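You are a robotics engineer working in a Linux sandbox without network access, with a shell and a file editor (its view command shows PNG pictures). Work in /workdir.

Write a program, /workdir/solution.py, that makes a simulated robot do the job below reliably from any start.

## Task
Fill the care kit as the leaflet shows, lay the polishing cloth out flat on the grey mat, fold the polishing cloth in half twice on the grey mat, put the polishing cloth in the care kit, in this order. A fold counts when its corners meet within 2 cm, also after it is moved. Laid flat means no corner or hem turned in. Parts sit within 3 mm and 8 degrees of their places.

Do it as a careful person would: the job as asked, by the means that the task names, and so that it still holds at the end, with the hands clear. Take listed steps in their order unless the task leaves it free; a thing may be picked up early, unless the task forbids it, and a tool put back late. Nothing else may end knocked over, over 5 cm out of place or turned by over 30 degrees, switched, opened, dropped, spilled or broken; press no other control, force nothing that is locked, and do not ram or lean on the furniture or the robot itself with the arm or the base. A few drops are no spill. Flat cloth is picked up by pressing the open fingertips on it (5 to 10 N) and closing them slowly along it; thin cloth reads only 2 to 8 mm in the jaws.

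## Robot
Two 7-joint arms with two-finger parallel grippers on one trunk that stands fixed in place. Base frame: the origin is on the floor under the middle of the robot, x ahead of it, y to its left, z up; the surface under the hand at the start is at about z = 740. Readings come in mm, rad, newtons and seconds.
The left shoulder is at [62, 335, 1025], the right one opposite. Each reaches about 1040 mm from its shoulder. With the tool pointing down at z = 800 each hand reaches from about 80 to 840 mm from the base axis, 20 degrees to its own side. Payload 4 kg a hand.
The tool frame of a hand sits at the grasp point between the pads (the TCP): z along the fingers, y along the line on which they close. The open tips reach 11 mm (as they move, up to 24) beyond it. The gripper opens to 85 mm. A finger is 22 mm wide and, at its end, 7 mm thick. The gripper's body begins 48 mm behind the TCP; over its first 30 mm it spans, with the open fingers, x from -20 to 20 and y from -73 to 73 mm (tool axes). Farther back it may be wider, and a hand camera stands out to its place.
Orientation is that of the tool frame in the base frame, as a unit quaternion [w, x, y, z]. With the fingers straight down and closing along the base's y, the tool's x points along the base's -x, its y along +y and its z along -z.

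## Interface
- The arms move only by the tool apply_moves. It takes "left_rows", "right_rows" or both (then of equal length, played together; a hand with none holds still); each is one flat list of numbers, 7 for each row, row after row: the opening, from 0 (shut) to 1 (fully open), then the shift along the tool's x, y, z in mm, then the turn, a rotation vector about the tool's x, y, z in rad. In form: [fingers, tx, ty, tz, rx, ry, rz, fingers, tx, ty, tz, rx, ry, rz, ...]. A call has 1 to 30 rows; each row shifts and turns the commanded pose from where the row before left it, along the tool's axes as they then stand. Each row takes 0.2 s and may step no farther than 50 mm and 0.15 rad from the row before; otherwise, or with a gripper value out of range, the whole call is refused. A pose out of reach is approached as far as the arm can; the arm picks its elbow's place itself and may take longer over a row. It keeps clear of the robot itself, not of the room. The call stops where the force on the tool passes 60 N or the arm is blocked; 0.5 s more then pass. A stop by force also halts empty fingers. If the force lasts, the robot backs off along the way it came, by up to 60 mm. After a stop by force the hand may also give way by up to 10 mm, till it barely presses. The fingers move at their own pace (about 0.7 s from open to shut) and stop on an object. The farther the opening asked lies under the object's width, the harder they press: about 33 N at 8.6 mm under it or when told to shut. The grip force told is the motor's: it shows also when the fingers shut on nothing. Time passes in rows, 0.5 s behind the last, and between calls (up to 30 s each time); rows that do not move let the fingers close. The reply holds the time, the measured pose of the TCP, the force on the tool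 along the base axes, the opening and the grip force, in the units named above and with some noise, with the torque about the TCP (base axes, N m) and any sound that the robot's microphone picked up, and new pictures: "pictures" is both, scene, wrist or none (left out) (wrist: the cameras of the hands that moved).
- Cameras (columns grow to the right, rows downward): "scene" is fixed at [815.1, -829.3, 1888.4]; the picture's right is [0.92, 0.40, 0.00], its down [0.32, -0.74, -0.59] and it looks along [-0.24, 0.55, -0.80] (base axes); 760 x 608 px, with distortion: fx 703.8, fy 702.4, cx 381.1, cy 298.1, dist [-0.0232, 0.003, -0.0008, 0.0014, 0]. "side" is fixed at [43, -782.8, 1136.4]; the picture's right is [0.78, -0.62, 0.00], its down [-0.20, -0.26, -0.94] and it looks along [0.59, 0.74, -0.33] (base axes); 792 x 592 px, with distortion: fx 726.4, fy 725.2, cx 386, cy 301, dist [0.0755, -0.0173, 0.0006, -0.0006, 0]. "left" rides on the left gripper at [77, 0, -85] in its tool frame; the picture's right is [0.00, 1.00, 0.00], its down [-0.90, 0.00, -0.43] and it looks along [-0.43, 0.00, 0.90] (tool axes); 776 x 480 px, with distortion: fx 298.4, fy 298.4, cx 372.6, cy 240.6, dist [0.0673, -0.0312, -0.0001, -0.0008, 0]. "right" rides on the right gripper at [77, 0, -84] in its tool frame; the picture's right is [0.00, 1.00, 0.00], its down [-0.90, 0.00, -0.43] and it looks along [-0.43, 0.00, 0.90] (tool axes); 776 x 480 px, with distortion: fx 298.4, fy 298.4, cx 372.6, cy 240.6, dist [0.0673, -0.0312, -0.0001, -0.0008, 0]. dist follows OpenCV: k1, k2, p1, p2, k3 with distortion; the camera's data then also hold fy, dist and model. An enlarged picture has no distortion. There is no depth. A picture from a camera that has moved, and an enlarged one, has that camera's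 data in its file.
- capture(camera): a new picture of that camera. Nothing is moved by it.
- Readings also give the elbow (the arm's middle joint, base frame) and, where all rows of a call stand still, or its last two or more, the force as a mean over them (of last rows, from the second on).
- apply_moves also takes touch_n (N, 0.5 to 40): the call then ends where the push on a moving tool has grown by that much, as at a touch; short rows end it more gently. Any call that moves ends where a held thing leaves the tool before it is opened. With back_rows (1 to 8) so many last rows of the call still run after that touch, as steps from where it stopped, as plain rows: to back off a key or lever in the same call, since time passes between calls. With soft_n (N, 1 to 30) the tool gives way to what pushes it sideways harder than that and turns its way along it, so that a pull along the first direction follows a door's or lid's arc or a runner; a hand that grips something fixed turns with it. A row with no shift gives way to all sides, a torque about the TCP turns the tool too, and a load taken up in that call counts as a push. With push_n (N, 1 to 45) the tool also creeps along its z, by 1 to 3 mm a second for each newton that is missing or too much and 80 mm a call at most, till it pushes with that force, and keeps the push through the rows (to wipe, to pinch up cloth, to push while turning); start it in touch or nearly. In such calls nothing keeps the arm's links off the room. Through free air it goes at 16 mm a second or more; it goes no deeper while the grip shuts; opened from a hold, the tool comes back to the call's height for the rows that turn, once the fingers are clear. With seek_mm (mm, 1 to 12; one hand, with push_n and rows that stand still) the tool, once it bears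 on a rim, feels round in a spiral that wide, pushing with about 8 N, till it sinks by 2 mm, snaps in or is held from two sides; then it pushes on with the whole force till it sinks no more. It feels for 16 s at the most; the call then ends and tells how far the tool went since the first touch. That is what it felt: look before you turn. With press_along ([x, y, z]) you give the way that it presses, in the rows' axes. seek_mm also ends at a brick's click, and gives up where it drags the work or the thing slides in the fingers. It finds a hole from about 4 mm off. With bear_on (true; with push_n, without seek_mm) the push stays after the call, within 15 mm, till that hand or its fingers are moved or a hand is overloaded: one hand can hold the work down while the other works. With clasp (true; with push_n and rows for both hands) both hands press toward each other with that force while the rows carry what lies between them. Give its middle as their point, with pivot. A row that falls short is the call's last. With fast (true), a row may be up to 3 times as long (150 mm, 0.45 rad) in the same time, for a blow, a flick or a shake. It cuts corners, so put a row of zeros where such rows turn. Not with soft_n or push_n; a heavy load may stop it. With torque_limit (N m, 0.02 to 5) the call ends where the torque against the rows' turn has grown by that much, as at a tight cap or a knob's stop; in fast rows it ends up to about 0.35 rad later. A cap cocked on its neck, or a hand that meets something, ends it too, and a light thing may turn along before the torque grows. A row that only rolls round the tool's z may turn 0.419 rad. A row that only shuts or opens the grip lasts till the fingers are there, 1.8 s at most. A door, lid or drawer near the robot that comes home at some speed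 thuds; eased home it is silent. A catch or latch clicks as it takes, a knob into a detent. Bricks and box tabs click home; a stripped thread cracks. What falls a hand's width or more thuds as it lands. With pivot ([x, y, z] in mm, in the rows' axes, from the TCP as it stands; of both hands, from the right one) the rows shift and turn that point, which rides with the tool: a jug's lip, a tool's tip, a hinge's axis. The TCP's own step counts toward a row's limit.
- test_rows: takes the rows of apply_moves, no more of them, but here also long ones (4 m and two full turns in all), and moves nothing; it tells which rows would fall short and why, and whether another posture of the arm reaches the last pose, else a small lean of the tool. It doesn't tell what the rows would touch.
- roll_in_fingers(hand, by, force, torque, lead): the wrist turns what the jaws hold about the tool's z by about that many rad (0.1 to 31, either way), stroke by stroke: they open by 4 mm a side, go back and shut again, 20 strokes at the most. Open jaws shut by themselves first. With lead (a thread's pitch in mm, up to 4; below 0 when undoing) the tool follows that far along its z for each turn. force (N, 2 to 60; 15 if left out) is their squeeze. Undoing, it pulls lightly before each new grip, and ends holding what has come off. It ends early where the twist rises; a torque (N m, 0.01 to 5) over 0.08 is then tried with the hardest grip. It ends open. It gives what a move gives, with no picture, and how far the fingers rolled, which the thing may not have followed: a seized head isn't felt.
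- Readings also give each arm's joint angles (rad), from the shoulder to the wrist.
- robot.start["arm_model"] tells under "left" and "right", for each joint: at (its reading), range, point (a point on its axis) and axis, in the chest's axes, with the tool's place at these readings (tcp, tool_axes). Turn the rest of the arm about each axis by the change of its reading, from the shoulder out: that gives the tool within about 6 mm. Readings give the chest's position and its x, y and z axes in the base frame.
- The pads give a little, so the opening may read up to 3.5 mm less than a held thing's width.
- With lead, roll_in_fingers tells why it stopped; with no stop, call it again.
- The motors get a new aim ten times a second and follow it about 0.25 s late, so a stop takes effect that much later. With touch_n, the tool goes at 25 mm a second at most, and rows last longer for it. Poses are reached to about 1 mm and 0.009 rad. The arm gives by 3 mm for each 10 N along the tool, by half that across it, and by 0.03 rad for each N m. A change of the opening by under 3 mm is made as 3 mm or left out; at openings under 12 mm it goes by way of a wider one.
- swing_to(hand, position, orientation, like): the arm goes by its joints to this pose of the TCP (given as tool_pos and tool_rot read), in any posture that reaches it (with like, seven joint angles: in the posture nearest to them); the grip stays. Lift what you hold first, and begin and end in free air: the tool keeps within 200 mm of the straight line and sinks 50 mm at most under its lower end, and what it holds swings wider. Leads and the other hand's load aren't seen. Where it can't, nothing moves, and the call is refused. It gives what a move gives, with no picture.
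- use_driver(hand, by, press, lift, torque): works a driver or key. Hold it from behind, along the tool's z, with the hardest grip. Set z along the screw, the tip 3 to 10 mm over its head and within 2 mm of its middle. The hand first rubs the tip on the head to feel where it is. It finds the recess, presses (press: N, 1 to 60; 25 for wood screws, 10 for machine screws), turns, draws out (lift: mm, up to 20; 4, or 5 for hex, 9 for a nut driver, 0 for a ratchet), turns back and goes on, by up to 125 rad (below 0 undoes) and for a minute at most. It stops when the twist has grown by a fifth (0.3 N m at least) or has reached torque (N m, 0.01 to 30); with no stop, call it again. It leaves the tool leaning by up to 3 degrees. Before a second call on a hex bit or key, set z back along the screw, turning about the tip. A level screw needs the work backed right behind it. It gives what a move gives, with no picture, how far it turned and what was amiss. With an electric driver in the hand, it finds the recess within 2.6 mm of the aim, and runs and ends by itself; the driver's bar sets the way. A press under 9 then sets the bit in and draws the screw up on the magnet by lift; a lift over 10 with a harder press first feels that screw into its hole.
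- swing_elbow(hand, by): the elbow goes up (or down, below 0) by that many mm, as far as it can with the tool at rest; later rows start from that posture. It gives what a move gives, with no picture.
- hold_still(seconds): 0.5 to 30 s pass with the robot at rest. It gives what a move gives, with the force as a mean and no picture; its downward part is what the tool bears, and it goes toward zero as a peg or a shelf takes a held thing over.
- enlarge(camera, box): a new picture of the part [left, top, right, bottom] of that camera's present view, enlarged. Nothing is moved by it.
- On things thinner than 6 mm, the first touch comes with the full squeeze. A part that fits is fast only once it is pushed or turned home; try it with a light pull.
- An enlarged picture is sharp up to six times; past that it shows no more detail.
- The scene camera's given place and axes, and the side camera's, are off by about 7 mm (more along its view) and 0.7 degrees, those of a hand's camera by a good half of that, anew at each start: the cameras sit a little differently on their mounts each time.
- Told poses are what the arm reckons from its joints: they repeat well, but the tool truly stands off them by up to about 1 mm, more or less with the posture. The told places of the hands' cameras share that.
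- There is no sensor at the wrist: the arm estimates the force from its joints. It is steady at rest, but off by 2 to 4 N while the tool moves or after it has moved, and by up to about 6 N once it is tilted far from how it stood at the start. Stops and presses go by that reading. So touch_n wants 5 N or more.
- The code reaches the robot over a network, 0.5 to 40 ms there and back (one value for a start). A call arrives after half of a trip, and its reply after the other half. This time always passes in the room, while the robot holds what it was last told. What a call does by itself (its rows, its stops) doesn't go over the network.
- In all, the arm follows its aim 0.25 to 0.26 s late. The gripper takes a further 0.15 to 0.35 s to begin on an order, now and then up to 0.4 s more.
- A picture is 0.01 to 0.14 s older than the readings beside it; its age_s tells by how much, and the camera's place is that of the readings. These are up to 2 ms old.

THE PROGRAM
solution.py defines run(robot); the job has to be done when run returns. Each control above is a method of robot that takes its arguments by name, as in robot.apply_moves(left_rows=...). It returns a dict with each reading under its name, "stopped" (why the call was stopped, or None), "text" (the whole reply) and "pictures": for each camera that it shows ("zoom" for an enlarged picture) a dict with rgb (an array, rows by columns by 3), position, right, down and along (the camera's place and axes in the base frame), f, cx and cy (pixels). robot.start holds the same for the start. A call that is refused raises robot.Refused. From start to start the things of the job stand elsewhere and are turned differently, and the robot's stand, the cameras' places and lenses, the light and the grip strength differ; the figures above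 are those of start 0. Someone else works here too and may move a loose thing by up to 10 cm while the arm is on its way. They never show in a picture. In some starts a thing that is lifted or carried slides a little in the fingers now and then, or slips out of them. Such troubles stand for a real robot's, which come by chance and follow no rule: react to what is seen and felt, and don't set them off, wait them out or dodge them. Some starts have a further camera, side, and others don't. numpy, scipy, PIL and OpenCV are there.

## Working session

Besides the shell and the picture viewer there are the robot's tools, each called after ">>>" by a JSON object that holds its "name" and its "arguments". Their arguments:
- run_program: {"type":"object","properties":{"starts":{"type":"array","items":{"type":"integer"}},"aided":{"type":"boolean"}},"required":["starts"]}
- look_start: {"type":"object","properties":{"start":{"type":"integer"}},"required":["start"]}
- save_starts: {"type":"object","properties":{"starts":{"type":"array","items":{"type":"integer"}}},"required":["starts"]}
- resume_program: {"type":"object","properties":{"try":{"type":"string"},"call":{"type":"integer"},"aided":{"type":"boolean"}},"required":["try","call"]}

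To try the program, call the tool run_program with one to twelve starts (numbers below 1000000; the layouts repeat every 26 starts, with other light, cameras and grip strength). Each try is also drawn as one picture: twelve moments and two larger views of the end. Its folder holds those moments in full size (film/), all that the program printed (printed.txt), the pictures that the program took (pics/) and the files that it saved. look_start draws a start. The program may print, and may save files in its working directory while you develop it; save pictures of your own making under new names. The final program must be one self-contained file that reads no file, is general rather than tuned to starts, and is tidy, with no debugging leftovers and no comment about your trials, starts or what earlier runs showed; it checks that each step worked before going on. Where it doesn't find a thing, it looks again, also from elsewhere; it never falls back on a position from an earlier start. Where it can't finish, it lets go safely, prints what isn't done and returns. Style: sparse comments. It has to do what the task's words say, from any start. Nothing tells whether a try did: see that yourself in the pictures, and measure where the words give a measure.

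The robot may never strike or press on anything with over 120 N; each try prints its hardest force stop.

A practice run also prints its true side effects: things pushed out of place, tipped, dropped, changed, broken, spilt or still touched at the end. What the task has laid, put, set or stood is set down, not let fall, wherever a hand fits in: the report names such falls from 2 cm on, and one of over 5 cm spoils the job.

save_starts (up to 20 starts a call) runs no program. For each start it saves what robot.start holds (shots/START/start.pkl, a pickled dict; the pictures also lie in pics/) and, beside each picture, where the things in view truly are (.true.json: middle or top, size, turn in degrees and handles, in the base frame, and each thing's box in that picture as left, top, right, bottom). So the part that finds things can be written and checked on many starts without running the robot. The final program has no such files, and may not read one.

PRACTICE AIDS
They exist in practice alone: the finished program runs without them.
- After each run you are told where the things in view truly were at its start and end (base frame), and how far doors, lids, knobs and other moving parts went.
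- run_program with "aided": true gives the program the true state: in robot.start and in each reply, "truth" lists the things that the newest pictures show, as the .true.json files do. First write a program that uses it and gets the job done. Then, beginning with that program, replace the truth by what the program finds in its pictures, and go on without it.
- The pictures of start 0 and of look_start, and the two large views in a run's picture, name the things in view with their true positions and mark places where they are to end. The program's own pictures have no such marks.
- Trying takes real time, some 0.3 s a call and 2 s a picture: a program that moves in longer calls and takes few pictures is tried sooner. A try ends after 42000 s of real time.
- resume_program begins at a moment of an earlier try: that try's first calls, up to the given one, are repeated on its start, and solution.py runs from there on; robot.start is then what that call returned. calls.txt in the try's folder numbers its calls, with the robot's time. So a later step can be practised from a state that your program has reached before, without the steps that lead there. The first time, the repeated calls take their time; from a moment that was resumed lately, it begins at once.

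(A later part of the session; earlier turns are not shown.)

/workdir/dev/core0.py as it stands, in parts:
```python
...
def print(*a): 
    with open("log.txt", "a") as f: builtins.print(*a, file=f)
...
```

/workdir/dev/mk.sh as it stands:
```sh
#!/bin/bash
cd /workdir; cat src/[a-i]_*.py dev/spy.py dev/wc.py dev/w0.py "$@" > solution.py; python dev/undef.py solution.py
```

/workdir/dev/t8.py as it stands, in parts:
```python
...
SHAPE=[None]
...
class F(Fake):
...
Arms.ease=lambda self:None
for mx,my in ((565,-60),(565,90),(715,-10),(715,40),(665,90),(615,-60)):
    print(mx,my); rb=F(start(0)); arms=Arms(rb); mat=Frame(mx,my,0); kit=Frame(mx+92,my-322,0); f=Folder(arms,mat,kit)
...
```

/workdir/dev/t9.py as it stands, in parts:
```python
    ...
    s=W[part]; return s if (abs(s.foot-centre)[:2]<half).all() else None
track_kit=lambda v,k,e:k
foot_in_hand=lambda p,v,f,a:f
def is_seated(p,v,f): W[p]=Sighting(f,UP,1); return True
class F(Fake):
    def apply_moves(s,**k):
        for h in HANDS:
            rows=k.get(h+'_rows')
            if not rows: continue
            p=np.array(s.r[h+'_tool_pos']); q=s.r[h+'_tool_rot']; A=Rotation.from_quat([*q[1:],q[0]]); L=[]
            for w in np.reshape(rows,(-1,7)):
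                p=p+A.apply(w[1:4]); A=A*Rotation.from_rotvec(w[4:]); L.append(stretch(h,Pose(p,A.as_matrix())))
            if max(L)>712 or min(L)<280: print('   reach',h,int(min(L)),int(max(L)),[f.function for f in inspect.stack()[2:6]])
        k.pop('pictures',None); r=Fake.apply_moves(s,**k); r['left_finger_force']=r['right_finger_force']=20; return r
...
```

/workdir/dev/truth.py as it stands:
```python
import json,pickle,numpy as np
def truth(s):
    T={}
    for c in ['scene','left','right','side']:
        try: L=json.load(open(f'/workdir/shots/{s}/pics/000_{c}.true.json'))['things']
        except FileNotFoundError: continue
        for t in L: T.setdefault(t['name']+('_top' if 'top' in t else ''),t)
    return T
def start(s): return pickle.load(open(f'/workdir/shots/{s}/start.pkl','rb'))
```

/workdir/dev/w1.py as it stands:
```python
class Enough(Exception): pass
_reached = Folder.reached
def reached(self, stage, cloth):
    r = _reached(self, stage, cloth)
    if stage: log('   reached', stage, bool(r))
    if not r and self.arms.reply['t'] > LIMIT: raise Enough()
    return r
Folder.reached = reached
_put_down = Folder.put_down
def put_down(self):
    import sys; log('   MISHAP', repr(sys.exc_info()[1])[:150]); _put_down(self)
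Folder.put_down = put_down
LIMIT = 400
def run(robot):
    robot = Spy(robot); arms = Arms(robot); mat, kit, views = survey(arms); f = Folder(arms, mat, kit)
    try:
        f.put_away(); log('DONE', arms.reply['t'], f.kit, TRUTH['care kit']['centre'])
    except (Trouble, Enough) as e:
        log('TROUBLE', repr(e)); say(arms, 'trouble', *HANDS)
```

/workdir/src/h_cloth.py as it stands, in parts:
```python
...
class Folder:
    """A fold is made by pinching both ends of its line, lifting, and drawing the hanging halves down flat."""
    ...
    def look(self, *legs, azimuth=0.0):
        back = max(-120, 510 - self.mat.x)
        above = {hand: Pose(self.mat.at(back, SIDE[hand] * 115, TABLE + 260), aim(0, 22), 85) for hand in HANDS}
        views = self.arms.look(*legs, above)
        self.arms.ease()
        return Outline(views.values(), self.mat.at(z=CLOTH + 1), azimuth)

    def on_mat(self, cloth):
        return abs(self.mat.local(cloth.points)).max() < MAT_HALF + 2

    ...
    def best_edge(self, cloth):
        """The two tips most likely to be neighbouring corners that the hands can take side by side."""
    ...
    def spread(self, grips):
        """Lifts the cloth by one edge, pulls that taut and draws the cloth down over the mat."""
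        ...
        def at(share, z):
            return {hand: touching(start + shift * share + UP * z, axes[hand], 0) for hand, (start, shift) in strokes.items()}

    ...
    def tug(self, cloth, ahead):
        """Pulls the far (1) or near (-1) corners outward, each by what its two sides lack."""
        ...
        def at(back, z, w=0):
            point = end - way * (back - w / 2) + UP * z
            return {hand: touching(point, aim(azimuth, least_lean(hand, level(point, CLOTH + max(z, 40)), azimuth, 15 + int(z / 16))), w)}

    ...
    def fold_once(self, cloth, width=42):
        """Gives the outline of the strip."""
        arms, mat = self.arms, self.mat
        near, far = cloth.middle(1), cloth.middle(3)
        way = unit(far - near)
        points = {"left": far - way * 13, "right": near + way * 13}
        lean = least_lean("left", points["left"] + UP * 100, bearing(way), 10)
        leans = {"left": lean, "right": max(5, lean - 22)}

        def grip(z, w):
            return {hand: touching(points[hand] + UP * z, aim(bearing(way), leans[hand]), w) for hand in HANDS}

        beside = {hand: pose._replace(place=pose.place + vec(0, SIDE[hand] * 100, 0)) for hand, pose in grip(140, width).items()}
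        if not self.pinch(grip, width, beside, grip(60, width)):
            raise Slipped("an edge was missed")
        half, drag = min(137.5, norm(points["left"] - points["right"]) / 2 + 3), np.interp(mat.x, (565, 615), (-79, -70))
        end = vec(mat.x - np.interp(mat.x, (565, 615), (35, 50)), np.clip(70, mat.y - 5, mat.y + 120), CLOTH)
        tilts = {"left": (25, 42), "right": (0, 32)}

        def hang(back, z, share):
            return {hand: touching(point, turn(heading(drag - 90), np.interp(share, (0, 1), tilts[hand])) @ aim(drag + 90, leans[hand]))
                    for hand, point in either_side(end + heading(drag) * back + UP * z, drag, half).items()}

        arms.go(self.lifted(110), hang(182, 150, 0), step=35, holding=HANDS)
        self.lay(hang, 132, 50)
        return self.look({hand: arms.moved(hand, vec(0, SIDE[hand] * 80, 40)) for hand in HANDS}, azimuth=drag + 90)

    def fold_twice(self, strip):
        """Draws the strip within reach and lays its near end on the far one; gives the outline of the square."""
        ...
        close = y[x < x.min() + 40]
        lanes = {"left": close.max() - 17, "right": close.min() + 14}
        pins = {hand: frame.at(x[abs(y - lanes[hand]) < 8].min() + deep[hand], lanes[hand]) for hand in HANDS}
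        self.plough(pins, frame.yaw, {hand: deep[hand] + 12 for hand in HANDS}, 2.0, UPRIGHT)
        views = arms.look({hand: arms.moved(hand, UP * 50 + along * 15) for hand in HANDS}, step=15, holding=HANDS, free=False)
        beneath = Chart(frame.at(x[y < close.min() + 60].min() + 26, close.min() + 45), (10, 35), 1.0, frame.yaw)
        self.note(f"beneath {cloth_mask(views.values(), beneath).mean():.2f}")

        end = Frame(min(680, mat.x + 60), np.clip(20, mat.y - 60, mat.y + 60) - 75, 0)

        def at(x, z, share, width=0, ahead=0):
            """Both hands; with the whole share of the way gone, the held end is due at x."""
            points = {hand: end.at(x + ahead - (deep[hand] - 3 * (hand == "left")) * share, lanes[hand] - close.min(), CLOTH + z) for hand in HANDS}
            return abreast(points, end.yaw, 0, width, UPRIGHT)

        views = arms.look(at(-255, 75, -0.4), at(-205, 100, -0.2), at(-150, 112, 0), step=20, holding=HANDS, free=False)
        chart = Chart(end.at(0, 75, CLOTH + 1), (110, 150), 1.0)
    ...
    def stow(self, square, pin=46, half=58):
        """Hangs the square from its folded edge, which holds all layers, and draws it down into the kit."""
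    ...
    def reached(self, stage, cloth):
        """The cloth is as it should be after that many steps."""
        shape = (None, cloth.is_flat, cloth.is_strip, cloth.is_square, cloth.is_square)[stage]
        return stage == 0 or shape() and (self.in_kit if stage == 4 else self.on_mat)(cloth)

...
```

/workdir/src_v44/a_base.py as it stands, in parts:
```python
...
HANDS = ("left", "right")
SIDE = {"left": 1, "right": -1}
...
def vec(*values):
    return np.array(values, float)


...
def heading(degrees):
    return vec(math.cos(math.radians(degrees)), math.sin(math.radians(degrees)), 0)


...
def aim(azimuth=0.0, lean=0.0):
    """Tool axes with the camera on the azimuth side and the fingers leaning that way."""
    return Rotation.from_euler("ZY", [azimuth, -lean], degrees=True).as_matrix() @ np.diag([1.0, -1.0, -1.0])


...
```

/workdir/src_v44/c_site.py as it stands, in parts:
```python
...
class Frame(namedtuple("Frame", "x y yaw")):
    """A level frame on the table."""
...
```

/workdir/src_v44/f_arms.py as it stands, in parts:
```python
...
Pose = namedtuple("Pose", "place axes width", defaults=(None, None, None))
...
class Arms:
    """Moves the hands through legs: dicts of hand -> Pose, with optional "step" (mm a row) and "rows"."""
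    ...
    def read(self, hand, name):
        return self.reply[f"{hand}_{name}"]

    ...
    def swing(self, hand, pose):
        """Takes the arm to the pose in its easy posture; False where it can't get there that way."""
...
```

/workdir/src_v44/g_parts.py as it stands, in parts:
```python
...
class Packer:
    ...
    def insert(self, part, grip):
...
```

```bash
cd /workdir; sed -i 's/np.interp(mat.x, (565, 615), (35, 50))/np.interp(mat.x, (565, 615), (30, 43))/; s/\.max() < MAT_HALF + 2$/.max() < MAT_HALF + 10/' src/h_cloth.py
python - <<'EOF'
s=open('/workdir/dev/t8.py').read()
s=s[:s.index('for mx,my in')]+'''track_kit=lambda v,k,e:k
for mx in (565,615,665,715):
  for my in (-60,-10,40,90):
    print(mx,my); rb=F(start(0)); arms=Arms(rb); mat=Frame(mx,my,0); kit=Frame(mx+92,my-322,0); f=Folder(arms,mat,kit)
    for h in HANDS: arms.swing(h,Pose(vec(520,SIDE[h]*230,1000),aim(0,28)))
    SHAPE[0]=(Frame(mx,my,0),135,140); cloth=f.look(); g=f.best_edge(cloth); print('   edge x',g and round(g['left'][0][0]-mx)); f.spread(g); f.look(); f.tug(cloth,1); f.look(); f.tug(cloth,-1)
    SHAPE[0]=(Frame(mx,my,0),148,148); cloth=f.look()
    az=np.interp(mx,(565,615),(11,20)); e=vec(mx-np.interp(mx,(565,615),(30,43))-8,np.clip(70,my-5,my+120),0)+heading(az-90)*70
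    SHAPE[0]=(Frame(*e[:2],az),150,74); strip=f.fold_once(cloth); ok=f.reached(2,strip)
    SHAPE[0]=(Frame(min(680,mx+60)-75,np.clip(20,my-60,my+60),0),74,74); sq=f.fold_twice(strip); ok2=f.reached(3,sq)
    SHAPE[0]=(Frame(*kit.at(-160)[:2],0),74,74); r=f.stow(sq); print('  t',rb.r['t'],ok,ok2,f.reached(4,r))
'''
open('/workdir/dev/t8.py','w').write(s)
EOF
python dev/t8.py
```

```text
565 -60
   edge x 111
  t 103.0 True True True
565 -10
   edge x 111
  t 102.6 True True True
565 40
   edge x 111
  t 103.0 True True True
565 90
   edge x 111
  t 103.0 True True True
615 -60
   edge x 111
  t 103.6 True True True
615 -10
   edge x 111
   reach right 644 712 ['fold_twice', '<module>']
   reach right 472 715 ['<lambda>', 'look', 'fold_twice']
  t 103.4 True True True
615 40
   edge x 111
   reach right 644 712 ['fold_twice', '<module>']
   reach right 496 715 ['<lambda>', 'look', 'fold_twice']
  t 103.6 True True True
615 90
   edge x 111
   reach right 649 716 ['fold_twice', '<module>']
   reach right 524 719 ['<lambda>', 'look', 'fold_twice']
  t 103.6 True True True
665 -60
   edge x 111
   reach right 478 712 ['<lambda>', 'look', 'fold_twice']
  t 104.6 True True True
665 -10
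   edge x 111
   reach right 649 716 ['fold_twice', '<module>']
   reach right 497 719 ['<lambda>', 'look', 'fold_twice']
  t 104.4 True True True
665 40
   edge x 111
   reach right 649 716 ['fold_twice', '<module>']
   reach right 520 719 ['<lambda>', 'look', 'fold_twice']
  t 104.4 True True True
665 90
   edge x 111
   reach right 653 720 ['fold_twice', '<module>']
   reach right 547 723 ['<lambda>', 'look', 'fold_twice']
  t 104.8 True True True
715 -60
   edge x 111
   reach right 517 712 ['<lambda>', 'look', 'fold_twice']
  t 105.6 True True True
715 -10
   edge x 111
   reach right 649 716 ['fold_twice', '<module>']
   reach right 535 719 ['<lambda>', 'look', 'fold_twice']
  t 105.4 True True True
715 40
   edge x 111
   reach right 575 712 ['pinch', 'spread', '<module>']
   reach right 649 716 ['fold_twice', '<module>']
   reach right 556 719 ['<lambda>', 'look', 'fold_twice']
  t 105.2 True True True
715 90
   edge x 111
   reach right 576 713 ['spread', '<module>']
   reach right 703 712 ['unpinch', 'spread', '<module>']
   reach right 653 720 ['fold_twice', '<module>']
   reach right 581 723 ['<lambda>', 'look', 'fold_twice']
  t 105.0 True True True
```

```bash
cd /workdir; sed -i 's/end = Frame(min(680, mat.x + 60)/end = Frame(min(675, mat.x + 60)/' src/h_cloth.py; dev/mk.sh dev/w1.py; python - <<'EOF'
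import sys; sys.path.insert(0,'/workdir/dev')
from truth import truth
print([(s,*map(int,truth(s)['grey mat_top']['top'][:2])) for s in range(26)])
EOF
```

```text
[(0, 615, -60), (1, 715, -10), (2, 665, -10), (3, 715, -10), (4, 615, 40), (5, 615, 40), (6, 615, -10), (7, 565, -60), (8, 665, 40), (9, 615, -60), (10, 615, -60), (11, 665, 40), (12, 665, -10), (13, 615, -60), (14, 565, 90), (15, 565, -10), (16, 565, -10), (17, 615, -10), (18, 615, 40), (19, 665, 90), (20, 665, -10), (21, 615, -10), (22, 665, -10), (23, 615, -60), (24, 615, -60), (25, 665, 40)]
```

>>> {"name": "run_program", "arguments": {"starts": [338,339,340,345,346,353,357,360], "aided": true}}

```text
start 338: the program ran to its end; ended at 411 s after 163 calls; force stops 0; side effects: none; picture: runs/045_start338/film.png
truly, at the start (base frame, mm): link tube middle [605.0, 358.0, 769.0], turned -48.0 degrees; cleaner bottle middle [671.0, 206.0, 776.0], turned 177.0 degrees; polish tin middle [589.0, 259.0, 754.0], turned 154.0 degrees; black loupe middle [766.0, 289.0, 757.0], turned -10.0 degrees; polishing cloth middle [627.0, -71.0, 748.0], its own corners [[506.0, -50.0, 741.0], [457.0, -130.0, 749.0], [724.0, -157.0, 741.0], [728.0, 84.0, 742.0]], 44% lying open; grey mat top [615.0, -60.0, 740.0], turned -90.0 degrees; care kit top [557.0, -382.0, 745.0], turned -90.0 degrees; care kit middle [595.0, -382.0, 753.0], turned -90.0 degrees
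truly, at the end (base frame, mm): link tube middle [605.0, 358.0, 769.0], turned -48.0 degrees; cleaner bottle middle [671.0, 206.0, 776.0], turned 177.0 degrees; polish tin middle [589.0, 259.0, 754.0], turned 154.0 degrees; black loupe middle [766.0, 289.0, 757.0], turned -10.0 degrees; polishing cloth middle [596.0, -64.0, 750.0], its own corners [[479.0, 98.0, 752.0], [641.0, -35.0, 751.0], [746.0, -165.0, 742.0], [538.0, -101.0, 745.0]], 38% lying open; grey mat top [615.0, -60.0, 740.0], turned -90.0 degrees; care kit top [557.0, -382.0, 745.0], turned -90.0 degrees; care kit middle [595.0, -382.0, 753.0], turned -90.0 degrees; care kit leaflet middle [884.0, -69.0, 873.0], turned -89.0 degrees

start 339: the program ran to its end; ended at 154 s after 46 calls; force stops 0; side effects: none; picture: runs/045_start339/film.png
truly, at the start (base frame, mm): link tube middle [663.0, 289.0, 769.0], turned 45.0 degrees; cleaner bottle middle [741.0, 306.0, 776.0], turned 0.0 degrees; polish tin middle [769.0, 427.0, 754.0], turned 79.0 degrees; black loupe middle [667.0, 229.0, 757.0], turned 131.0 degrees; polishing cloth middle [710.0, -27.0, 748.0], its own corners [[600.0, 24.0, 741.0], [531.0, -37.0, 748.0], [783.0, -134.0, 741.0], [853.0, 94.0, 741.0]], 44% lying open; grey mat top [715.0, -10.0, 740.0], turned -90.0 degrees; care kit top [657.0, -332.0, 745.0], turned -90.0 degrees; care kit middle [695.0, -332.0, 753.0], turned -90.0 degrees
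truly, at the end (base frame, mm): link tube middle [663.0, 289.0, 769.0], turned 45.0 degrees; cleaner bottle middle [741.0, 306.0, 776.0], turned 0.0 degrees; polish tin middle [769.0, 427.0, 754.0], turned 79.0 degrees; black loupe middle [667.0, 229.0, 757.0], turned 131.0 degrees; polishing cloth middle [652.0, -329.0, 750.0], its own corners [[738.0, -401.0, 754.0], [746.0, -397.0, 748.0], [700.0, -405.0, 749.0], [697.0, -402.0, 746.0]], 27% lying open; grey mat top [715.0, -10.0, 740.0], turned -90.0 degrees; care kit top [657.0, -332.0, 745.0], turned -90.0 degrees; care kit middle [695.0, -332.0, 753.0], turned -90.0 degrees; steel clamp nut middle [578.0, -694.0, 755.0], turned -90.0 degrees; tool rest middle [645.0, -716.0, 765.0], turned -90.0 degrees; clamp board middle [612.0, -716.0, 753.0], turned -90.0 degrees; brass bearing cap middle [718.0, -720.0, 752.0], turned -90.0 degrees; steel clamp nut middle [578.0, -738.0, 755.0], turned -90.0 degrees; brass bearing cap middle [718.0, -776.0, 752.0], turned -90.0 degrees; headstock middle [790.0, -748.0, 769.0], turned -90.0 degrees

start 340: the program ran to its end; ended at 419 s after 157 calls; force stops 0; side effects: none; picture: runs/045_start340/film.png
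truly, at the start (base frame, mm): link tube middle [605.0, 343.0, 769.0], turned -121.0 degrees; cleaner bottle middle [522.0, 251.0, 776.0], turned -161.0 degrees; polish tin middle [660.0, 263.0, 754.0], turned 72.0 degrees; black loupe middle [743.0, 316.0, 757.0], turned -96.0 degrees; polishing cloth middle [665.0, 26.0, 748.0], its own corners [[545.0, 4.0, 741.0], [524.0, -84.0, 748.0], [785.0, -22.0, 741.0], [710.0, 206.0, 742.0]], 44% lying open; grey mat top [665.0, -10.0, 740.0], turned -90.0 degrees; care kit top [607.0, -332.0, 745.0], turned -90.0 degrees; care kit middle [645.0, -332.0, 753.0], turned -90.0 degrees
truly, at the end (base frame, mm): link tube middle [605.0, 343.0, 769.0], turned -121.0 degrees; cleaner bottle middle [522.0, 251.0, 776.0], turned -161.0 degrees; polish tin middle [660.0, 263.0, 754.0], turned 72.0 degrees; black loupe middle [743.0, 316.0, 757.0], turned -96.0 degrees; polishing cloth middle [661.0, -8.0, 741.0], its own corners [[500.0, 142.0, 741.0], [527.0, -143.0, 741.0], [811.0, -146.0, 743.0], [801.0, 147.0, 741.0]], 100% lying open; grey mat top [665.0, -10.0, 740.0], turned -90.0 degrees; care kit top [607.0, -332.0, 745.0], turned -90.0 degrees; care kit middle [645.0, -332.0, 753.0], turned -90.0 degrees

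start 345: the program ran to its end; ended at 170 s after 48 calls; force stops 0; side effects: none; picture: runs/045_start345/film.png
truly, at the start (base frame, mm): link tube middle [719.0, 203.0, 769.0], turned 174.0 degrees; cleaner bottle middle [400.0, 178.0, 776.0], turned 180.0 degrees; polish tin middle [541.0, 337.0, 754.0], turned -51.0 degrees; black loupe middle [557.0, 218.0, 757.0], turned 67.0 degrees; polishing cloth middle [546.0, -59.0, 748.0], its own corners [[426.0, -30.0, 741.0], [374.0, -103.0, 742.0], [635.0, -151.0, 741.0], [660.0, 88.0, 742.0]], 44% lying open; grey mat top [565.0, -60.0, 740.0], turned -90.0 degrees; care kit top [507.0, -382.0, 745.0], turned -90.0 degrees; care kit middle [545.0, -382.0, 753.0], turned -90.0 degrees
truly, at the end (base frame, mm): link tube middle [719.0, 203.0, 769.0], turned 174.0 degrees; cleaner bottle middle [400.0, 178.0, 776.0], turned 180.0 degrees; polish tin middle [541.0, 337.0, 754.0], turned -51.0 degrees; black loupe middle [557.0, 218.0, 757.0], turned 67.0 degrees; polishing cloth middle [502.0, -379.0, 750.0], its own corners [[562.0, -460.0, 760.0], [574.0, -452.0, 756.0], [575.0, -443.0, 751.0], [573.0, -446.0, 746.0]], 24% lying open; grey mat top [565.0, -60.0, 740.0], turned -90.0 degrees; care kit top [507.0, -382.0, 745.0], turned -90.0 degrees; care kit middle [545.0, -382.0, 753.0], turned -90.0 degrees; steel clamp nut middle [428.0, -744.0, 755.0], turned -90.0 degrees; tool rest middle [495.0, -766.0, 765.0], turned -90.0 degrees; clamp board middle [462.0, -766.0, 753.0], turned -90.0 degrees; brass bearing cap middle [568.0, -770.0, 752.0], turned -90.0 degrees; steel clamp nut middle [428.0, -788.0, 755.0], turned -90.0 degrees; brass bearing cap middle [568.0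, -826.0, 752.0], turned -90.0 degrees; headstock middle [640.0, -798.0, 769.0], turned -90.0 degrees; care kit leaflet middle [848.0, -254.0, 873.0], turned -87.0 degrees

start 346: the program ran to its end; ended at 190 s after 51 calls; force stops 0; side effects: none; picture: runs/045_start346/film.png
truly, at the start (base frame, mm): link tube middle [545.0, 432.0, 769.0], turned 167.0 degrees; cleaner bottle middle [523.0, 307.0, 776.0], turned 12.0 degrees; polish tin middle [677.0, 376.0, 754.0], turned -81.0 degrees; black loupe middle [703.0, 288.0, 757.0], turned 141.0 degrees; polishing cloth middle [634.0, 41.0, 747.0], its own corners [[513.0, 56.0, 741.0], [465.0, -18.0, 743.0], [734.0, -42.0, 741.0], [734.0, 198.0, 742.0]], 44% lying open; grey mat top [665.0, 40.0, 740.0], turned -90.0 degrees; care kit top [607.0, -282.0, 745.0], turned -90.0 degrees; care kit middle [645.0, -282.0, 753.0], turned -90.0 degrees
truly, at the end (base frame, mm): link tube middle [545.0, 432.0, 769.0], turned 167.0 degrees; cleaner bottle middle [523.0, 307.0, 776.0], turned 12.0 degrees; polish tin middle [677.0, 376.0, 754.0], turned -81.0 degrees; black loupe middle [703.0, 288.0, 757.0], turned 141.0 degrees; polishing cloth middle [606.0, -273.0, 750.0], its own corners [[676.0, -353.0, 750.0], [685.0, -339.0, 750.0], [687.0, -331.0, 747.0], [688.0, -321.0, 746.0]], 27% lying open; grey mat top [665.0, 40.0, 740.0], turned -90.0 degrees; care kit top [607.0, -282.0, 745.0], turned -90.0 degrees; care kit middle [645.0, -282.0, 753.0], turned -90.0 degrees; steel clamp nut middle [528.0, -644.0, 755.0], turned -90.0 degrees; tool rest middle [595.0, -666.0, 765.0], turned -90.0 degrees; clamp board middle [562.0, -666.0, 753.0], turned -90.0 degrees; brass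 bearing cap middle [668.0, -670.0, 752.0], turned -90.0 degrees; steel clamp nut middle [528.0, -688.0, 755.0], turned -90.0 degrees; brass bearing cap middle [668.0, -726.0, 752.0], turned -90.0 degrees; headstock middle [740.0, -698.0, 769.0], turned -90.0 degrees

start 353: the program ran to its end; ended at 158 s after 46 calls; force stops 0; side effects: none; picture: runs/045_start353/film.png
truly, at the start (base frame, mm): link tube middle [622.0, 295.0, 769.0], turned -102.0 degrees; cleaner bottle middle [617.0, 244.0, 776.0], turned 176.0 degrees; polish tin middle [752.0, 318.0, 754.0], turned -35.0 degrees; black loupe middle [493.0, 286.0, 757.0], turned -165.0 degrees; polishing cloth middle [561.0, 19.0, 748.0], its own corners [[441.0, 35.0, 741.0], [395.0, -40.0, 742.0], [659.0, -67.0, 741.0], [658.0, 176.0, 742.0]], 45% lying open; grey mat top [565.0, -10.0, 740.0], turned -90.0 degrees; care kit top [507.0, -332.0, 745.0], turned -90.0 degrees; care kit middle [545.0, -332.0, 753.0], turned -90.0 degrees; care kit leaflet middle [867.0, 12.0, 873.0], turned -76.0 degrees
truly, at the end (base frame, mm): link tube middle [622.0, 295.0, 769.0], turned -102.0 degrees; cleaner bottle middle [617.0, 244.0, 776.0], turned 176.0 degrees; polish tin middle [752.0, 318.0, 754.0], turned -35.0 degrees; black loupe middle [493.0, 286.0, 757.0], turned -165.0 degrees; polishing cloth middle [507.0, -325.0, 750.0], its own corners [[575.0, -405.0, 752.0], [587.0, -390.0, 755.0], [584.0, -390.0, 750.0], [575.0, -374.0, 745.0]], 26% lying open; grey mat top [565.0, -10.0, 740.0], turned -90.0 degrees; care kit top [507.0, -332.0, 745.0], turned -90.0 degrees; care kit middle [545.0, -332.0, 753.0], turned -90.0 degrees; steel clamp nut middle [428.0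, -694.0, 755.0], turned -90.0 degrees; tool rest middle [495.0, -716.0, 765.0], turned -90.0 degrees; clamp board middle [462.0, -716.0, 753.0], turned -90.0 degrees; brass bearing cap middle [568.0, -720.0, 752.0], turned -90.0 degrees; steel clamp nut middle [428.0, -738.0, 755.0], turned -90.0 degrees; brass bearing cap middle [568.0, -776.0, 752.0], turned -90.0 degrees; headstock middle [640.0, -748.0, 769.0], turned -90.0 degrees

start 357: the program ran to its end; ended at 413 s after 159 calls; force stops 0; side effects: none; picture: runs/045_start357/film.png
truly, at the start (base frame, mm): link tube middle [679.0, 487.0, 769.0], turned -84.0 degrees; cleaner bottle middle [479.0, 480.0, 776.0], turned 174.0 degrees; polish tin middle [703.0, 408.0, 754.0], turned 132.0 degrees; black loupe middle [498.0, 306.0, 757.0], turned 138.0 degrees; polishing cloth middle [687.0, 155.0, 747.0], its own corners [[565.0, 168.0, 741.0], [521.0, 91.0, 744.0], [788.0, 74.0, 741.0], [782.0, 315.0, 742.0]], 44% lying open; grey mat top [665.0, 90.0, 740.0], turned -90.0 degrees; care kit top [607.0, -232.0, 745.0], turned -90.0 degrees
truly, at the end (base frame, mm): link tube middle [679.0, 487.0, 769.0], turned -84.0 degrees; cleaner bottle middle [479.0, 480.0, 776.0], turned 174.0 degrees; polish tin middle [703.0, 408.0, 754.0], turned 132.0 degrees; black loupe middle [498.0, 306.0, 757.0], turned 138.0 degrees; polishing cloth middle [699.0, 82.0, 742.0], its own corners [[809.0, 242.0, 743.0], [792.0, -53.0, 744.0], [563.0, -66.0, 750.0], [557.0, 231.0, 741.0]], 91% lying open; grey mat top [665.0, 90.0, 740.0], turned -90.0 degrees; care kit top [607.0, -232.0, 745.0], turned -90.0 degrees; care kit middle [645.0, -232.0, 753.0], turned -90.0 degrees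; care kit leaflet middle [957.0, 15.0, 873.0], turned -93.0 degrees

start 360: the program ran to its end; ended at 409 s after 156 calls; force stops 0; side effects: none; picture: runs/045_start360/film.png
truly, at the start (base frame, mm): link tube middle [545.0, 220.0, 769.0], turned -13.0 degrees; cleaner bottle middle [485.0, 217.0, 776.0], turned -133.0 degrees; polish tin middle [779.0, 361.0, 754.0], turned 42.0 degrees; black loupe middle [630.0, 278.0, 757.0], turned 17.0 degrees; polishing cloth middle [634.0, 23.0, 748.0], its own corners [[516.0, 57.0, 741.0], [458.0, -13.0, 748.0], [721.0, -75.0, 741.0], [754.0, 164.0, 741.0]], 44% lying open; grey mat top [665.0, -10.0, 740.0], turned -90.0 degrees; care kit top [607.0, -332.0, 745.0], turned -90.0 degrees
truly, at the end (base frame, mm): link tube middle [545.0, 220.0, 769.0], turned -13.0 degrees; cleaner bottle middle [485.0, 217.0, 776.0], turned -133.0 degrees; polish tin middle [779.0, 361.0, 754.0], turned 42.0 degrees; black loupe middle [630.0, 278.0, 757.0], turned 17.0 degrees; polishing cloth middle [702.0, 48.0, 749.0], its own corners [[548.0, -49.0, 741.0], [718.0, 48.0, 753.0], [700.0, 95.0, 742.0], [742.0, 77.0, 764.0]], 31% lying open; grey mat top [665.0, -10.0, 740.0], turned -90.0 degrees; care kit top [607.0, -332.0, 745.0], turned -90.0 degrees; care kit middle [645.0, -332.0, 753.0], turned -90.0 degrees
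```

```bash
cd /workdir; for s in 339 345 346 353; do echo == $s; grep -v "^cal\|reached" runs/045_start$s/log.txt | cut -c1-170; done
```

```text
== 339
  [6] see A=0.420 L=[346, 58, 302, 141] tips=[121, 82, 88, 98, 86] T [[600, 24], [531, -37], [783, -134], [853, 94]] open=0.44 top=772 max=348
[6] t=27.5 flatten
[6] t=27.5 spread
   pinch 38 l=2.3/4 r=2.3/3
  [17] see A=0.915 L=[283, 288, 287, 289] tips=[88, 103, 88, 98] T [[565, 128], [573, -165], [862, -140], [847, 150]] open=0.94 top=751 max=417
[17] t=57.3 tug
  [19] see A=0.946 L=[291, 287, 297, 295] tips=[87, 94, 87, 98] T [[569, 133], [574, -157], [872, -144], [860, 153]] open=0.98 top=746 max=422
[19] t=64.7 tug
  [21] see A=0.955 L=[296, 298, 298, 293] tips=[89, 94, 87, 86] T [[561, 141], [573, -161], [872, -144], [858, 151]] open=0.98 top=747 max=423
[21] t=70.8 fold_once
   pinch 42 l=2.3/5 r=2.3/4
  [27] see A=0.488 L=[302, 147, 299, 145] tips=[91, 97, 87, 93] T [[570, -110], [567, -108], [850, -6], [850, -8]] open=0.51 top=752 max=301
[27] t=97.0 fold_twice
   pinch 58 l=2.3/24 r=7.1/8
    beneath 0.67 l=2.3/24 r=7.1/8 [[567, -88, 741], [625, -87, 792], [848, -11, 744], [850, -8, 741]]
    tail [676. -62.  -8.] l=2.3/24 r=7.1/9 [[518, 71, 746], [526, -52, 856], [675, -57, 744], [677, -53, 741]]
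    open l=55.9/0 r=56.4/0 [[559, 71, 756], [651, -53, 755], [678, -58, 743], [676, -54, 741]]
  [35] see A=0.271 L=[162, 153, 161, 141] tips=[105, 95, 95, 103] T [[606, 70], [719, -66], [677, -59], [676, -54]] open=0.28 top=769 max=177
[35] t=123.1 stow
   pinch 60 l=4.8/5 r=3.7/24
    hang l=4.4/4 r=3.7/24 [[685, -62, 773], [688, -57, 769], [649, -59, 803], [642, -55, 803]]
  [46] see A=0.264 L=[149, 151, 160, 142] tips=[97, 104, 96, 116] T [[738, -401], [746, -397], [700, -405], [697, -402]] open=0.27 top=769 max=49
DONE 154.1 Frame(x=np.float64(806.7027688384422), y=np.float64(-331.3470632713625), yaw=np.float64(-0.10424151575349686)) [695.0, -332.0, 753.0]
== 345
  [6] see A=0.422 L=[342, 55, 301, 141] tips=[117, 83, 85, 98, 92] T [[426, -30], [374, -103], [635, -151], [660, 88]] open=0.44 top=772 max=344
[6] t=32.5 flatten
[6] t=32.5 spread
   pinch 38 l=2.4/7 r=2.1/36
  [18] see A=0.918 L=[284, 290, 288, 286] tips=[88, 98, 88, 95] T [[416, 81], [421, -214], [711, -189], [701, 98]] open=0.95 top=748 max=419
[18] t=62.8 tug
  [20] see A=0.942 L=[288, 288, 297, 295] tips=[90, 92, 88, 95] T [[423, 85], [422, -207], [720, -194], [712, 101]] open=0.98 top=746 max=423
[20] t=69.9 tug
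  [22] see A=0.951 L=[296, 298, 297, 293] tips=[90, 96, 89, 85] T [[414, 93], [422, -209], [720, -194], [711, 99]] open=0.98 top=747 max=422
[22] t=76.2 fold_once
   pinch 42 l=2.1/35 r=2.4/5
  [28] see A=0.490 L=[301, 149, 298, 145] tips=[91, 100, 94, 90] T [[406, -101], [405, -99], [698, -37], [699, -41]] open=0.51 top=753 max=300
[28] t=104.4 fold_twice
   pinch 58 l=3.3/5 r=3.6/7
    beneath 0.00 l=2.1/35 r=3.3/5 [[465, -91, 790], [464, -88, 794], [694, -40, 747], [698, -40, 741]]
    tail [623. -72.  -3.] l=2.1/36 r=3.3/6 [[476, -75, 854], [476, -72, 859], [620, -66, 747], [624, -66, 741]]
    open l=56.4/0 r=56.1/0 [[584, -73, 749], [594, -68, 750], [621, -67, 747], [624, -66, 741]]
  [37] see A=0.247 L=[146, 149, 146, 143] tips=[109, 115, 92, 113] T [[618, -74], [627, -67], [621, -68], [624, -67]] open=0.26 top=761 max=11
[37] t=137.8 stow
   pinch 60 l=3.6/11 r=4.5/6
    hang l=3.6/11 r=4.5/6 [[589, -79, 795], [586, -70, 781], [578, -59, 778], [570, -63, 775]]
  [48] see A=0.236 L=[134, 151, 134, 153] tips=[100, 126, 92, 108] T [[562, -460], [574, -452], [575, -443], [573, -446]] open=0.24 top=771 max=21
DONE 169.7 Frame(x=np.float64(656.9852994873391), y=np.float64(-381.5601213906448), yaw=np.float64(0.02980754291953504)) [545.0, -382.0, 753.0]
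== 346
  [6] see A=0.417 L=[341, 55, 300, 143] tips=[119, 83, 85, 97, 88] T [[513, 56], [465, -18], [734, -42], [734, 198]] open=0.44 top=767 max=345
[6] t=28.8 flatten
[6] t=28.8 spread
   pinch 38 l=4.0/5 r=2.3/7
  [17] see A=0.869 L=[275, 290, 287, 251] tips=[82, 102, 97, 97] T [[524, 183], [523, -111], [811, -92], [799, 162]] open=0.9 top=764 max=397
[17] t=65.5 tug
  [19] see A=0.928 L=[284, 286, 291, 274] tips=[86, 103, 115, 98] T [[536, 193], [528, -97], [821, -97], [822, 181]] open=0.96 top=749 max=407
[19] t=74.2 tug
  [21] see A=0.936 L=[285, 287, 295, 286] tips=[84, 101, 96, 98] T [[548, 197], [528, -94], [825, -106], [834, 181]] open=0.97 top=750 max=411
[21] t=81.6 tug
  [23] see A=0.940 L=[283, 287, 296, 295] tips=[85, 99, 81, 95] T [[555, 197], [529, -93], [827, -111], [844, 184]] open=0.98 top=748 max=419
[23] t=89.3 tug
  [25] see A=0.961 L=[299, 297, 296, 292] tips=[87, 98, 92, 88] T [[539, 204], [529, -97], [827, -108], [838, 186]] open=1.0 top=748 max=425
[25] t=95.4 fold_once
   pinch 42 l=2.3/7 r=2.0/36
  [32] see A=0.487 L=[301, 146, 301, 143] tips=[91, 88, 106, 96] T [[519, -109], [522, -106], [800, 0], [794, 1]] open=0.52 top=752 max=301
[32] t=132.3 fold_twice
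   pinch 58 l=3.6/5 r=5.3/5
    beneath 0.00 l=3.6/4 r=2.6/36 [[576, -89, 788], [574, -87, 790], [797, -4, 744], [793, -1, 741]]
    tail [676. -48.  -2.] l=3.3/4 r=2.6/36 [[525, -55, 853], [524, -52, 855], [674, -44, 743], [671, -39, 741]]
    open l=56.1/0 r=56.1/0 [[645, -44, 758], [648, -41, 759], [676, -43, 746], [674, -38, 741]]
  [40] see A=0.249 L=[142, 147, 152, 143] tips=[102, 93, 116, 110] T [[694, -41], [692, -39], [676, -45], [674, -39]] open=0.27 top=761 max=20
[40] t=157.4 stow
   pinch 60 l=3.6/36 r=5.9/11
    hang l=3.3/36 r=2.6/36 [[638, -43, 776], [634, -29, 765], [622, -20, 759], [619, -14, 755]]
  [51] see A=0.255 L=[136, 149, 132, 167] tips=[117, 123, 91, 113] T [[676, -353], [685, -339], [687, -331], [688, -321]] open=0.27 top=770 max=34
DONE 190.0 Frame(x=np.float64(756.6300030465125), y=np.float64(-281.973493696572), yaw=np.float64(0.09093964861254768)) [645.0, -282.0, 753.0]
== 353
  [6] see A=0.421 L=[339, 56, 299, 140] tips=[93, 115, 85, 90, 98] T [[441, 35], [395, -40], [659, -67], [658, 176]] open=0.45 top=772 max=340
[6] t=31.9 flatten
[6] t=31.9 spread
   pinch 38 l=6.8/12 r=6.8/12
  [16] see A=0.913 L=[288, 284, 287, 280] tips=[84, 91, 91, 97] T [[422, 130], [432, -159], [719, -130], [710, 151]] open=0.94 top=750 max=416
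[16] t=60.5 tug
  [18] see A=0.939 L=[288, 285, 295, 296] tips=[84, 94, 89, 95] T [[428, 134], [435, -155], [731, -137], [716, 159]] open=0.98 top=747 max=421
[18] t=67.5 tug
  [20] see A=0.950 L=[294, 297, 297, 294] tips=[88, 92, 89, 85] T [[418, 142], [433, -159], [731, -137], [714, 157]] open=0.99 top=747 max=423
[20] t=73.5 fold_once
   pinch 42 l=2.0/28 r=2.0/28
  [26] see A=0.491 L=[303, 146, 299, 146] tips=[90, 96, 87, 88] T [[405, -87], [405, -88], [699, -29], [698, -30]] open=0.51 top=752 max=300
[26] t=92.8 fold_twice
   pinch 58 l=2.4/27 r=4.4/3
    beneath 0.00 l=2.4/28 r=2.8/28 [[465, -78, 790], [464, -78, 793], [696, -31, 745], [697, -29, 741]]
    tail [620. -61.  -5.] l=2.4/28 r=2.8/28 [[476, -56, 855], [476, -55, 858], [618, -57, 745], [619, -56, 741]]
    open l=55.5/0 r=56.0/0 [[578, -58, 757], [597, -56, 758], [619, -57, 746], [619, -56, 741]]
  [35] see A=0.250 L=[147, 152, 148, 144] tips=[99, 109, 94, 106] T [[620, -61], [629, -56], [620, -58], [619, -56]] open=0.27 top=759 max=10
[35] t=128.5 stow
   pinch 60 l=5.6/4 r=5.2/6
    hang l=3.2/28 r=2.8/28 [[584, -58, 778], [582, -41, 760], [572, -41, 759], [567, -31, 752]]
  [46] see A=0.250 L=[141, 149, 135, 160] tips=[98, 112, 124, 91, 108] T [[575, -405], [587, -390], [584, -390], [575, -374]] open=0.26 top=772 max=31
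DONE 158.2 Frame(x=np.float64(655.2040713624127), y=np.float64(-334.08052966902903), yaw=np.float64(-0.336281251149068)) [545.0, -332.0, 753.0]
```

```bash
cd /workdir; for s in 338 340; do echo == $s; grep -v "^cal\|reached" runs/045_start$s/log.txt | cut -c1-150; done
```

```text
== 338
  [6] see A=0.417 L=[343, 56, 294, 152] tips=[121, 83, 86, 98, 75] T [[506, -50], [457, -130], [724, -157], [728, 84]] open=0.44 top=772 max=345
[6] t=27.9 flatten
[6] t=27.9 spread
   pinch 38 l=7.2/8 r=7.2/8
    <17> stopped in row 7 (right hand): the held thing left the tool; the commanded pose is now the measured one
   MISHAP Slipped('the right hand lost its hold')
[17] t=54.2 put_down
  [24] see A=0.366 L=[338, 37, 293, 93] tips=[92, 98, 115, 122, 113, 94, 116] T [[553, -141], [442, -124], [658, -69], [733, 81]] open=0.4 top=790 max
[24] t=73.6 flatten
[24] t=73.6 spread
   pinch 38 l=4.7/4 r=6.8/8
  [38] see A=0.685 L=[265, 263, 162, 309] tips=[96, 122, 86, 95] T [[514, 20], [623, -230], [681, -133], [764, 115]] open=0.71 top=763 max=373
[38] t=108.4 flatten
[38] t=108.4 spread
   pinch 38 l=3.6/2 r=2.2/21
  [49] see A=0.717 L=[249, 282, 219, 267] tips=[100, 90, 113, 90, 100] T [[715, 93], [727, -185], [546, -227], [498, 57]] open=0.75 top=759 max=362
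[49] t=136.7 flatten
[49] t=136.7 shake_out
   pinch 31 l=2.2/21 r=85.3/0
  [57] see A=0.363 L=[73, 307, 97, 280] tips=[89, 114, 105] T [[619, -135], [501, -163], [509, -53], [738, 42]] open=0.39 top=774 max=313
[57] t=163.7 flatten
[57] t=163.7 spread
   pinch 38 l=3.6/6 r=4.0/3
  [71] see A=0.523 L=[201, 263, 115, 268] tips=[119, 77, 116] T [[555, 3], [675, -220], [643, -139], [742, 67]] open=0.55 top=769 max=295
[71] t=193.8 flatten
[71] t=193.8 spread
   pinch 38 l=6.8/6 r=2.2/21
  [84] see A=0.582 L=[226, 274, 116, 298] tips=[121, 109, 114] T [[555, 32], [654, -213], [650, -145], [760, 75]] open=0.6 top=767 max=307
[84] t=225.9 flatten
[84] t=225.9 spread
   pinch 38 l=4.0/6 r=2.9/8
  [98] see A=0.609 L=[217, 283, 130, 305] tips=[119, 112, 105, 110] T [[544, 33], [646, -219], [656, -139], [732, 83]] open=0.63 top=760 max=314
[98] t=252.4 flatten
[98] t=252.4 shake_out
   pinch 35 l=85.3/0 r=4.3/2
  [106] see A=0.444 L=[141, 228, 114, 304] tips=[114, 92, 95] T [[518, -25], [673, -185], [651, -198], [621, 32]] open=0.47 top=771 max=232
[106] t=281.9 flatten
[106] t=281.9 spread
   pinch 38 l=6.8/11 r=3.2/8
  [120] see A=0.618 L=[238, 278, 139, 292] tips=[119, 84, 104] T [[531, 13], [650, -229], [662, -163], [737, 75]] open=0.64 top=766 max=316
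[120] t=308.3 flatten
[120] t=308.3 spread
   pinch 38 l=2.9/5 r=2.2/21
  [133] see A=0.762 L=[223, 272, 215, 298] tips=[114, 114, 103, 112] T [[710, 72], [728, -210], [548, -248], [545, 3]] open=0.78 top=752 max=359
[133] t=340.7 flatten
[133] t=340.7 spread
   pinch 38 l=2.2/20 r=3.6/12
  [145] see A=0.763 L=[241, 262, 202, 296] tips=[118, 117, 113, 111] T [[724, 86], [714, -195], [551, -240], [546, 13]] open=0.79 top=759 max=369
[145] t=364.7 flatten
[145] t=364.7 spread
   pinch 38 l=3.2/2 r=6.5/8
  [155] see A=0.698 L=[226, 257, 157, 293] tips=[119, 108] T [[716, 86], [722, -187], [611, -230], [533, -8]] open=0.72 top=772 max=333
[155] t=386.6 flatten
[155] t=386.6 shake_out
   pinch 38 l=85.3/0 r=1.4/20
  [163] see A=0.348 L=[18, 356, 43, 376] tips=[95, 99] T [[479, 98], [641, -35], [746, -165], [538, -101]] open=0.38 top=768 max=375
TROUBLE Enough()
[163] t=411.5 trouble | l p=[510.1, 54.1, 999.9] F=[-3.2, 1.5, -2.3] w=85.3 gf=0.1 | r p=[511.6, -175.1, 1000.1] F=[-1.9, 0.1, 0.4] w=85.3 gf=0.0
== 340
  [6] see A=0.419 L=[149, 344, 57, 295] tips=[75, 120, 81, 90, 98] T [[545, 4], [524, -84], [785, -22], [710, 206]] open=0.44 top=772 max=345
[6] t=31.5 flatten
[6] t=31.5 spread
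   pinch 38 l=6.0/11 r=6.5/17
  [15] see A=0.876 L=[282, 276, 290, 251] tips=[104, 99, 100] T [[525, 136], [532, -142], [809, -143], [806, 110]] open=0.9 top=763 max=398
[15] t=59.6 tug
  [17] see A=0.951 L=[289, 276, 295, 294] tips=[97, 91, 97] T [[531, 133], [532, -143], [815, -167], [822, 128]] open=0.98 top=750 max=413
[17] t=67.1 tug
  [19] see A=0.963 L=[295, 297, 284, 294] tips=[96, 93, 91] T [[522, 138], [531, -146], [814, -167], [820, 127]] open=0.99 top=749 max=422
[19] t=73.2 tug
  [21] see A=0.962 L=[295, 296, 286, 294] tips=[95, 91, 88] T [[521, 139], [518, -147], [801, -176], [816, 118]] open=0.99 top=748 max=421
[21] t=79.3 flatten
[21] t=79.3 spread
   pinch 38 l=1.7/41 r=1.7/41
  [34] see A=0.944 L=[282, 287, 287, 293] tips=[100, 97, 88] T [[519, 146], [530, -140], [808, -149], [802, 144]] open=0.98 top=751 max=413
[34] t=106.8 tug
  [36] see A=0.967 L=[296, 299, 281, 289] tips=[102, 96, 84] T [[503, 146], [524, -140], [805, -148], [801, 142]] open=1.0 top=747 max=421
[36] t=113.0 tug
  [38] see A=0.968 L=[294, 286, 296, 295] tips=[98, 95, 85] T [[506, 137], [533, -147], [820, -151], [803, 144]] open=1.0 top=747 max=426
[38] t=120.5 tug
  [40] see A=0.974 L=[297, 285, 298, 293] tips=[100, 95, 85] T [[503, 137], [533, -148], [819, -150], [802, 144]] open=1.0 top=748 max=427
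[40] t=126.5 tug
  [42] see A=0.973 L=[298, 285, 297, 293] tips=[98, 95, 84] T [[502, 137], [533, -148], [817, -150], [802, 145]] open=1.0 top=748 max=426
[42] t=132.5 flatten
[42] t=132.5 spread
   pinch 38 l=1.9/41 r=1.7/41
  [55] see A=0.938 L=[284, 287, 288, 288] tips=[98, 102, 85] T [[520, 147], [531, -138], [809, -157], [805, 133]] open=0.97 top=756 max=419
[55] t=160.2 tug
  [57] see A=0.973 L=[296, 286, 297, 296] tips=[100, 101, 85] T [[520, 146], [532, -139], [818, -160], [819, 137]] open=1.0 top=747 max=427
[57] t=167.5 tug
  [59] see A=0.976 L=[298, 286, 297, 295] tips=[97, 97, 85] T [[519, 146], [532, -140], [818, -159], [818, 137]] open=1.0 top=747 max=427
[59] t=173.7 tug
  [61] see A=0.975 L=[297, 285, 297, 295] tips=[98, 99, 85] T [[518, 146], [531, -140], [816, -159], [817, 136]] open=1.0 top=747 max=426
[61] t=179.7 flatten
[61] t=179.7 spread
   pinch 38 l=1.7/40 r=1.9/40
  [75] see A=0.950 L=[294, 287, 285, 289] tips=[99, 104, 86] T [[512, 128], [534, -158], [809, -169], [809, 121]] open=0.98 top=754 max=420
[75] t=213.4 tug
  [77] see A=0.975 L=[298, 287, 295, 296] tips=[100, 102, 86] T [[513, 127], [534, -158], [821, -171], [812, 125]] open=1.0 top=747 max=429
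[77] t=221.0 tug
  [79] see A=0.973 L=[299, 286, 296, 295] tips=[97, 102, 85] T [[510, 126], [534, -159], [820, -170], [810, 125]] open=1.0 top=747 max=429
[79] t=226.8 flatten
[79] t=226.8 spread
   pinch 38 l=1.7/41 r=1.9/41
  [93] see A=0.944 L=[290, 286, 285, 290] tips=[104, 99, 88] T [[514, 129], [536, -157], [811, -166], [806, 127]] open=0.98 top=752 max=419
[93] t=256.2 tug
  [95] see A=0.967 L=[297, 285, 294, 290] tips=[104, 97, 86] T [[507, 128], [526, -158], [808, -168], [806, 123]] open=1.0 top=748 max=422
[95] t=262.5 tug
  [97] see A=0.964 L=[296, 298, 281, 290] tips=[104, 98, 86] T [[505, 127], [524, -158], [805, -169], [804, 122]] open=0.99 top=747 max=421
[97] t=268.4 flatten
[97] t=268.4 spread
   pinch 38 l=1.7/41 r=1.9/41
  [111] see A=0.944 L=[293, 286, 282, 287] tips=[110, 99, 89] T [[511, 127], [536, -159], [808, -164], [807, 127]] open=0.97 top=755 max=416
[111] t=297.6 tug
  [113] see A=0.974 L=[297, 287, 296, 296] tips=[98, 97, 87] T [[512, 126], [537, -159], [822, -167], [811, 130]] open=1.0 top=747 max=427
[113] t=305.4 tug
  [115] see A=0.974 L=[297, 287, 296, 295] tips=[100, 96, 85] T [[511, 126], [537, -159], [822, -167], [811, 130]] open=1.0 top=747 max=427
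[115] t=311.3 flatten
[115] t=311.3 spread
   pinch 38 l=1.7/41 r=1.9/40
  [129] see A=0.950 L=[295, 287, 286, 287] tips=[110, 94, 87] T [[512, 128], [535, -158], [812, -162], [809, 127]] open=0.98 top=752 max=417
[129] t=345.5 tug
  [131] see A=0.967 L=[297, 286, 295, 294] tips=[100, 97, 86] T [[512, 126], [538, -159], [823, -165], [811, 131]] open=1.0 top=747 max=426
[131] t=353.0 tug
  [133] see A=0.969 L=[298, 285, 296, 294] tips=[102, 96, 86] T [[511, 126], [538, -159], [822, -165], [811, 131]] open=1.0 top=747 max=426
[133] t=359.0 tug
  [135] see A=0.969 L=[298, 297, 284, 294] tips=[100, 96, 84] T [[510, 126], [537, -159], [822, -165], [810, 130]] open=1.0 top=747 max=427
[135] t=365.0 tug
  [137] see A=0.968 L=[298, 285, 296, 293] tips=[101, 95, 86] T [[508, 126], [525, -160], [808, -176], [807, 120]] open=0.99 top=748 max=426
[137] t=371.3 flatten
[137] t=371.3 spread
   pinch 38 l=1.7/41 r=1.9/41
  [151] see A=0.958 L=[295, 286, 292, 291] tips=[103, 98, 85] T [[504, 143], [533, -143], [814, -136], [802, 155]] open=0.98 top=749 max=417
[151] t=399.5 tug
  [153] see A=0.962 L=[298, 284, 295, 288] tips=[103, 98, 86] T [[502, 143], [530, -142], [813, -138], [801, 150]] open=0.99 top=747 max=419
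[153] t=405.6 tug
  [155] see A=0.972 L=[299, 289, 292, 294] tips=[99, 97, 85] T [[502, 143], [530, -142], [814, -144], [802, 151]] open=1.0 top=747 max=424
[155] t=413.1 tug
  [157] see A=0.968 L=[297, 299, 284, 293] tips=[99, 96, 83] T [[500, 142], [527, -143], [811, -146], [801, 147]] open=1.0 top=747 max=424
TROUBLE Enough()
[157] t=419.1 trouble | l p=[547.1, 105.0, 1000.1] F=[0.5, -3.5, 1.7] w=85.2 gf=0.1 | r p=[545.5, -123.8, 999.5] F=[-0.1, -1.7, -0.9] w=85.2 gf=0.1
```

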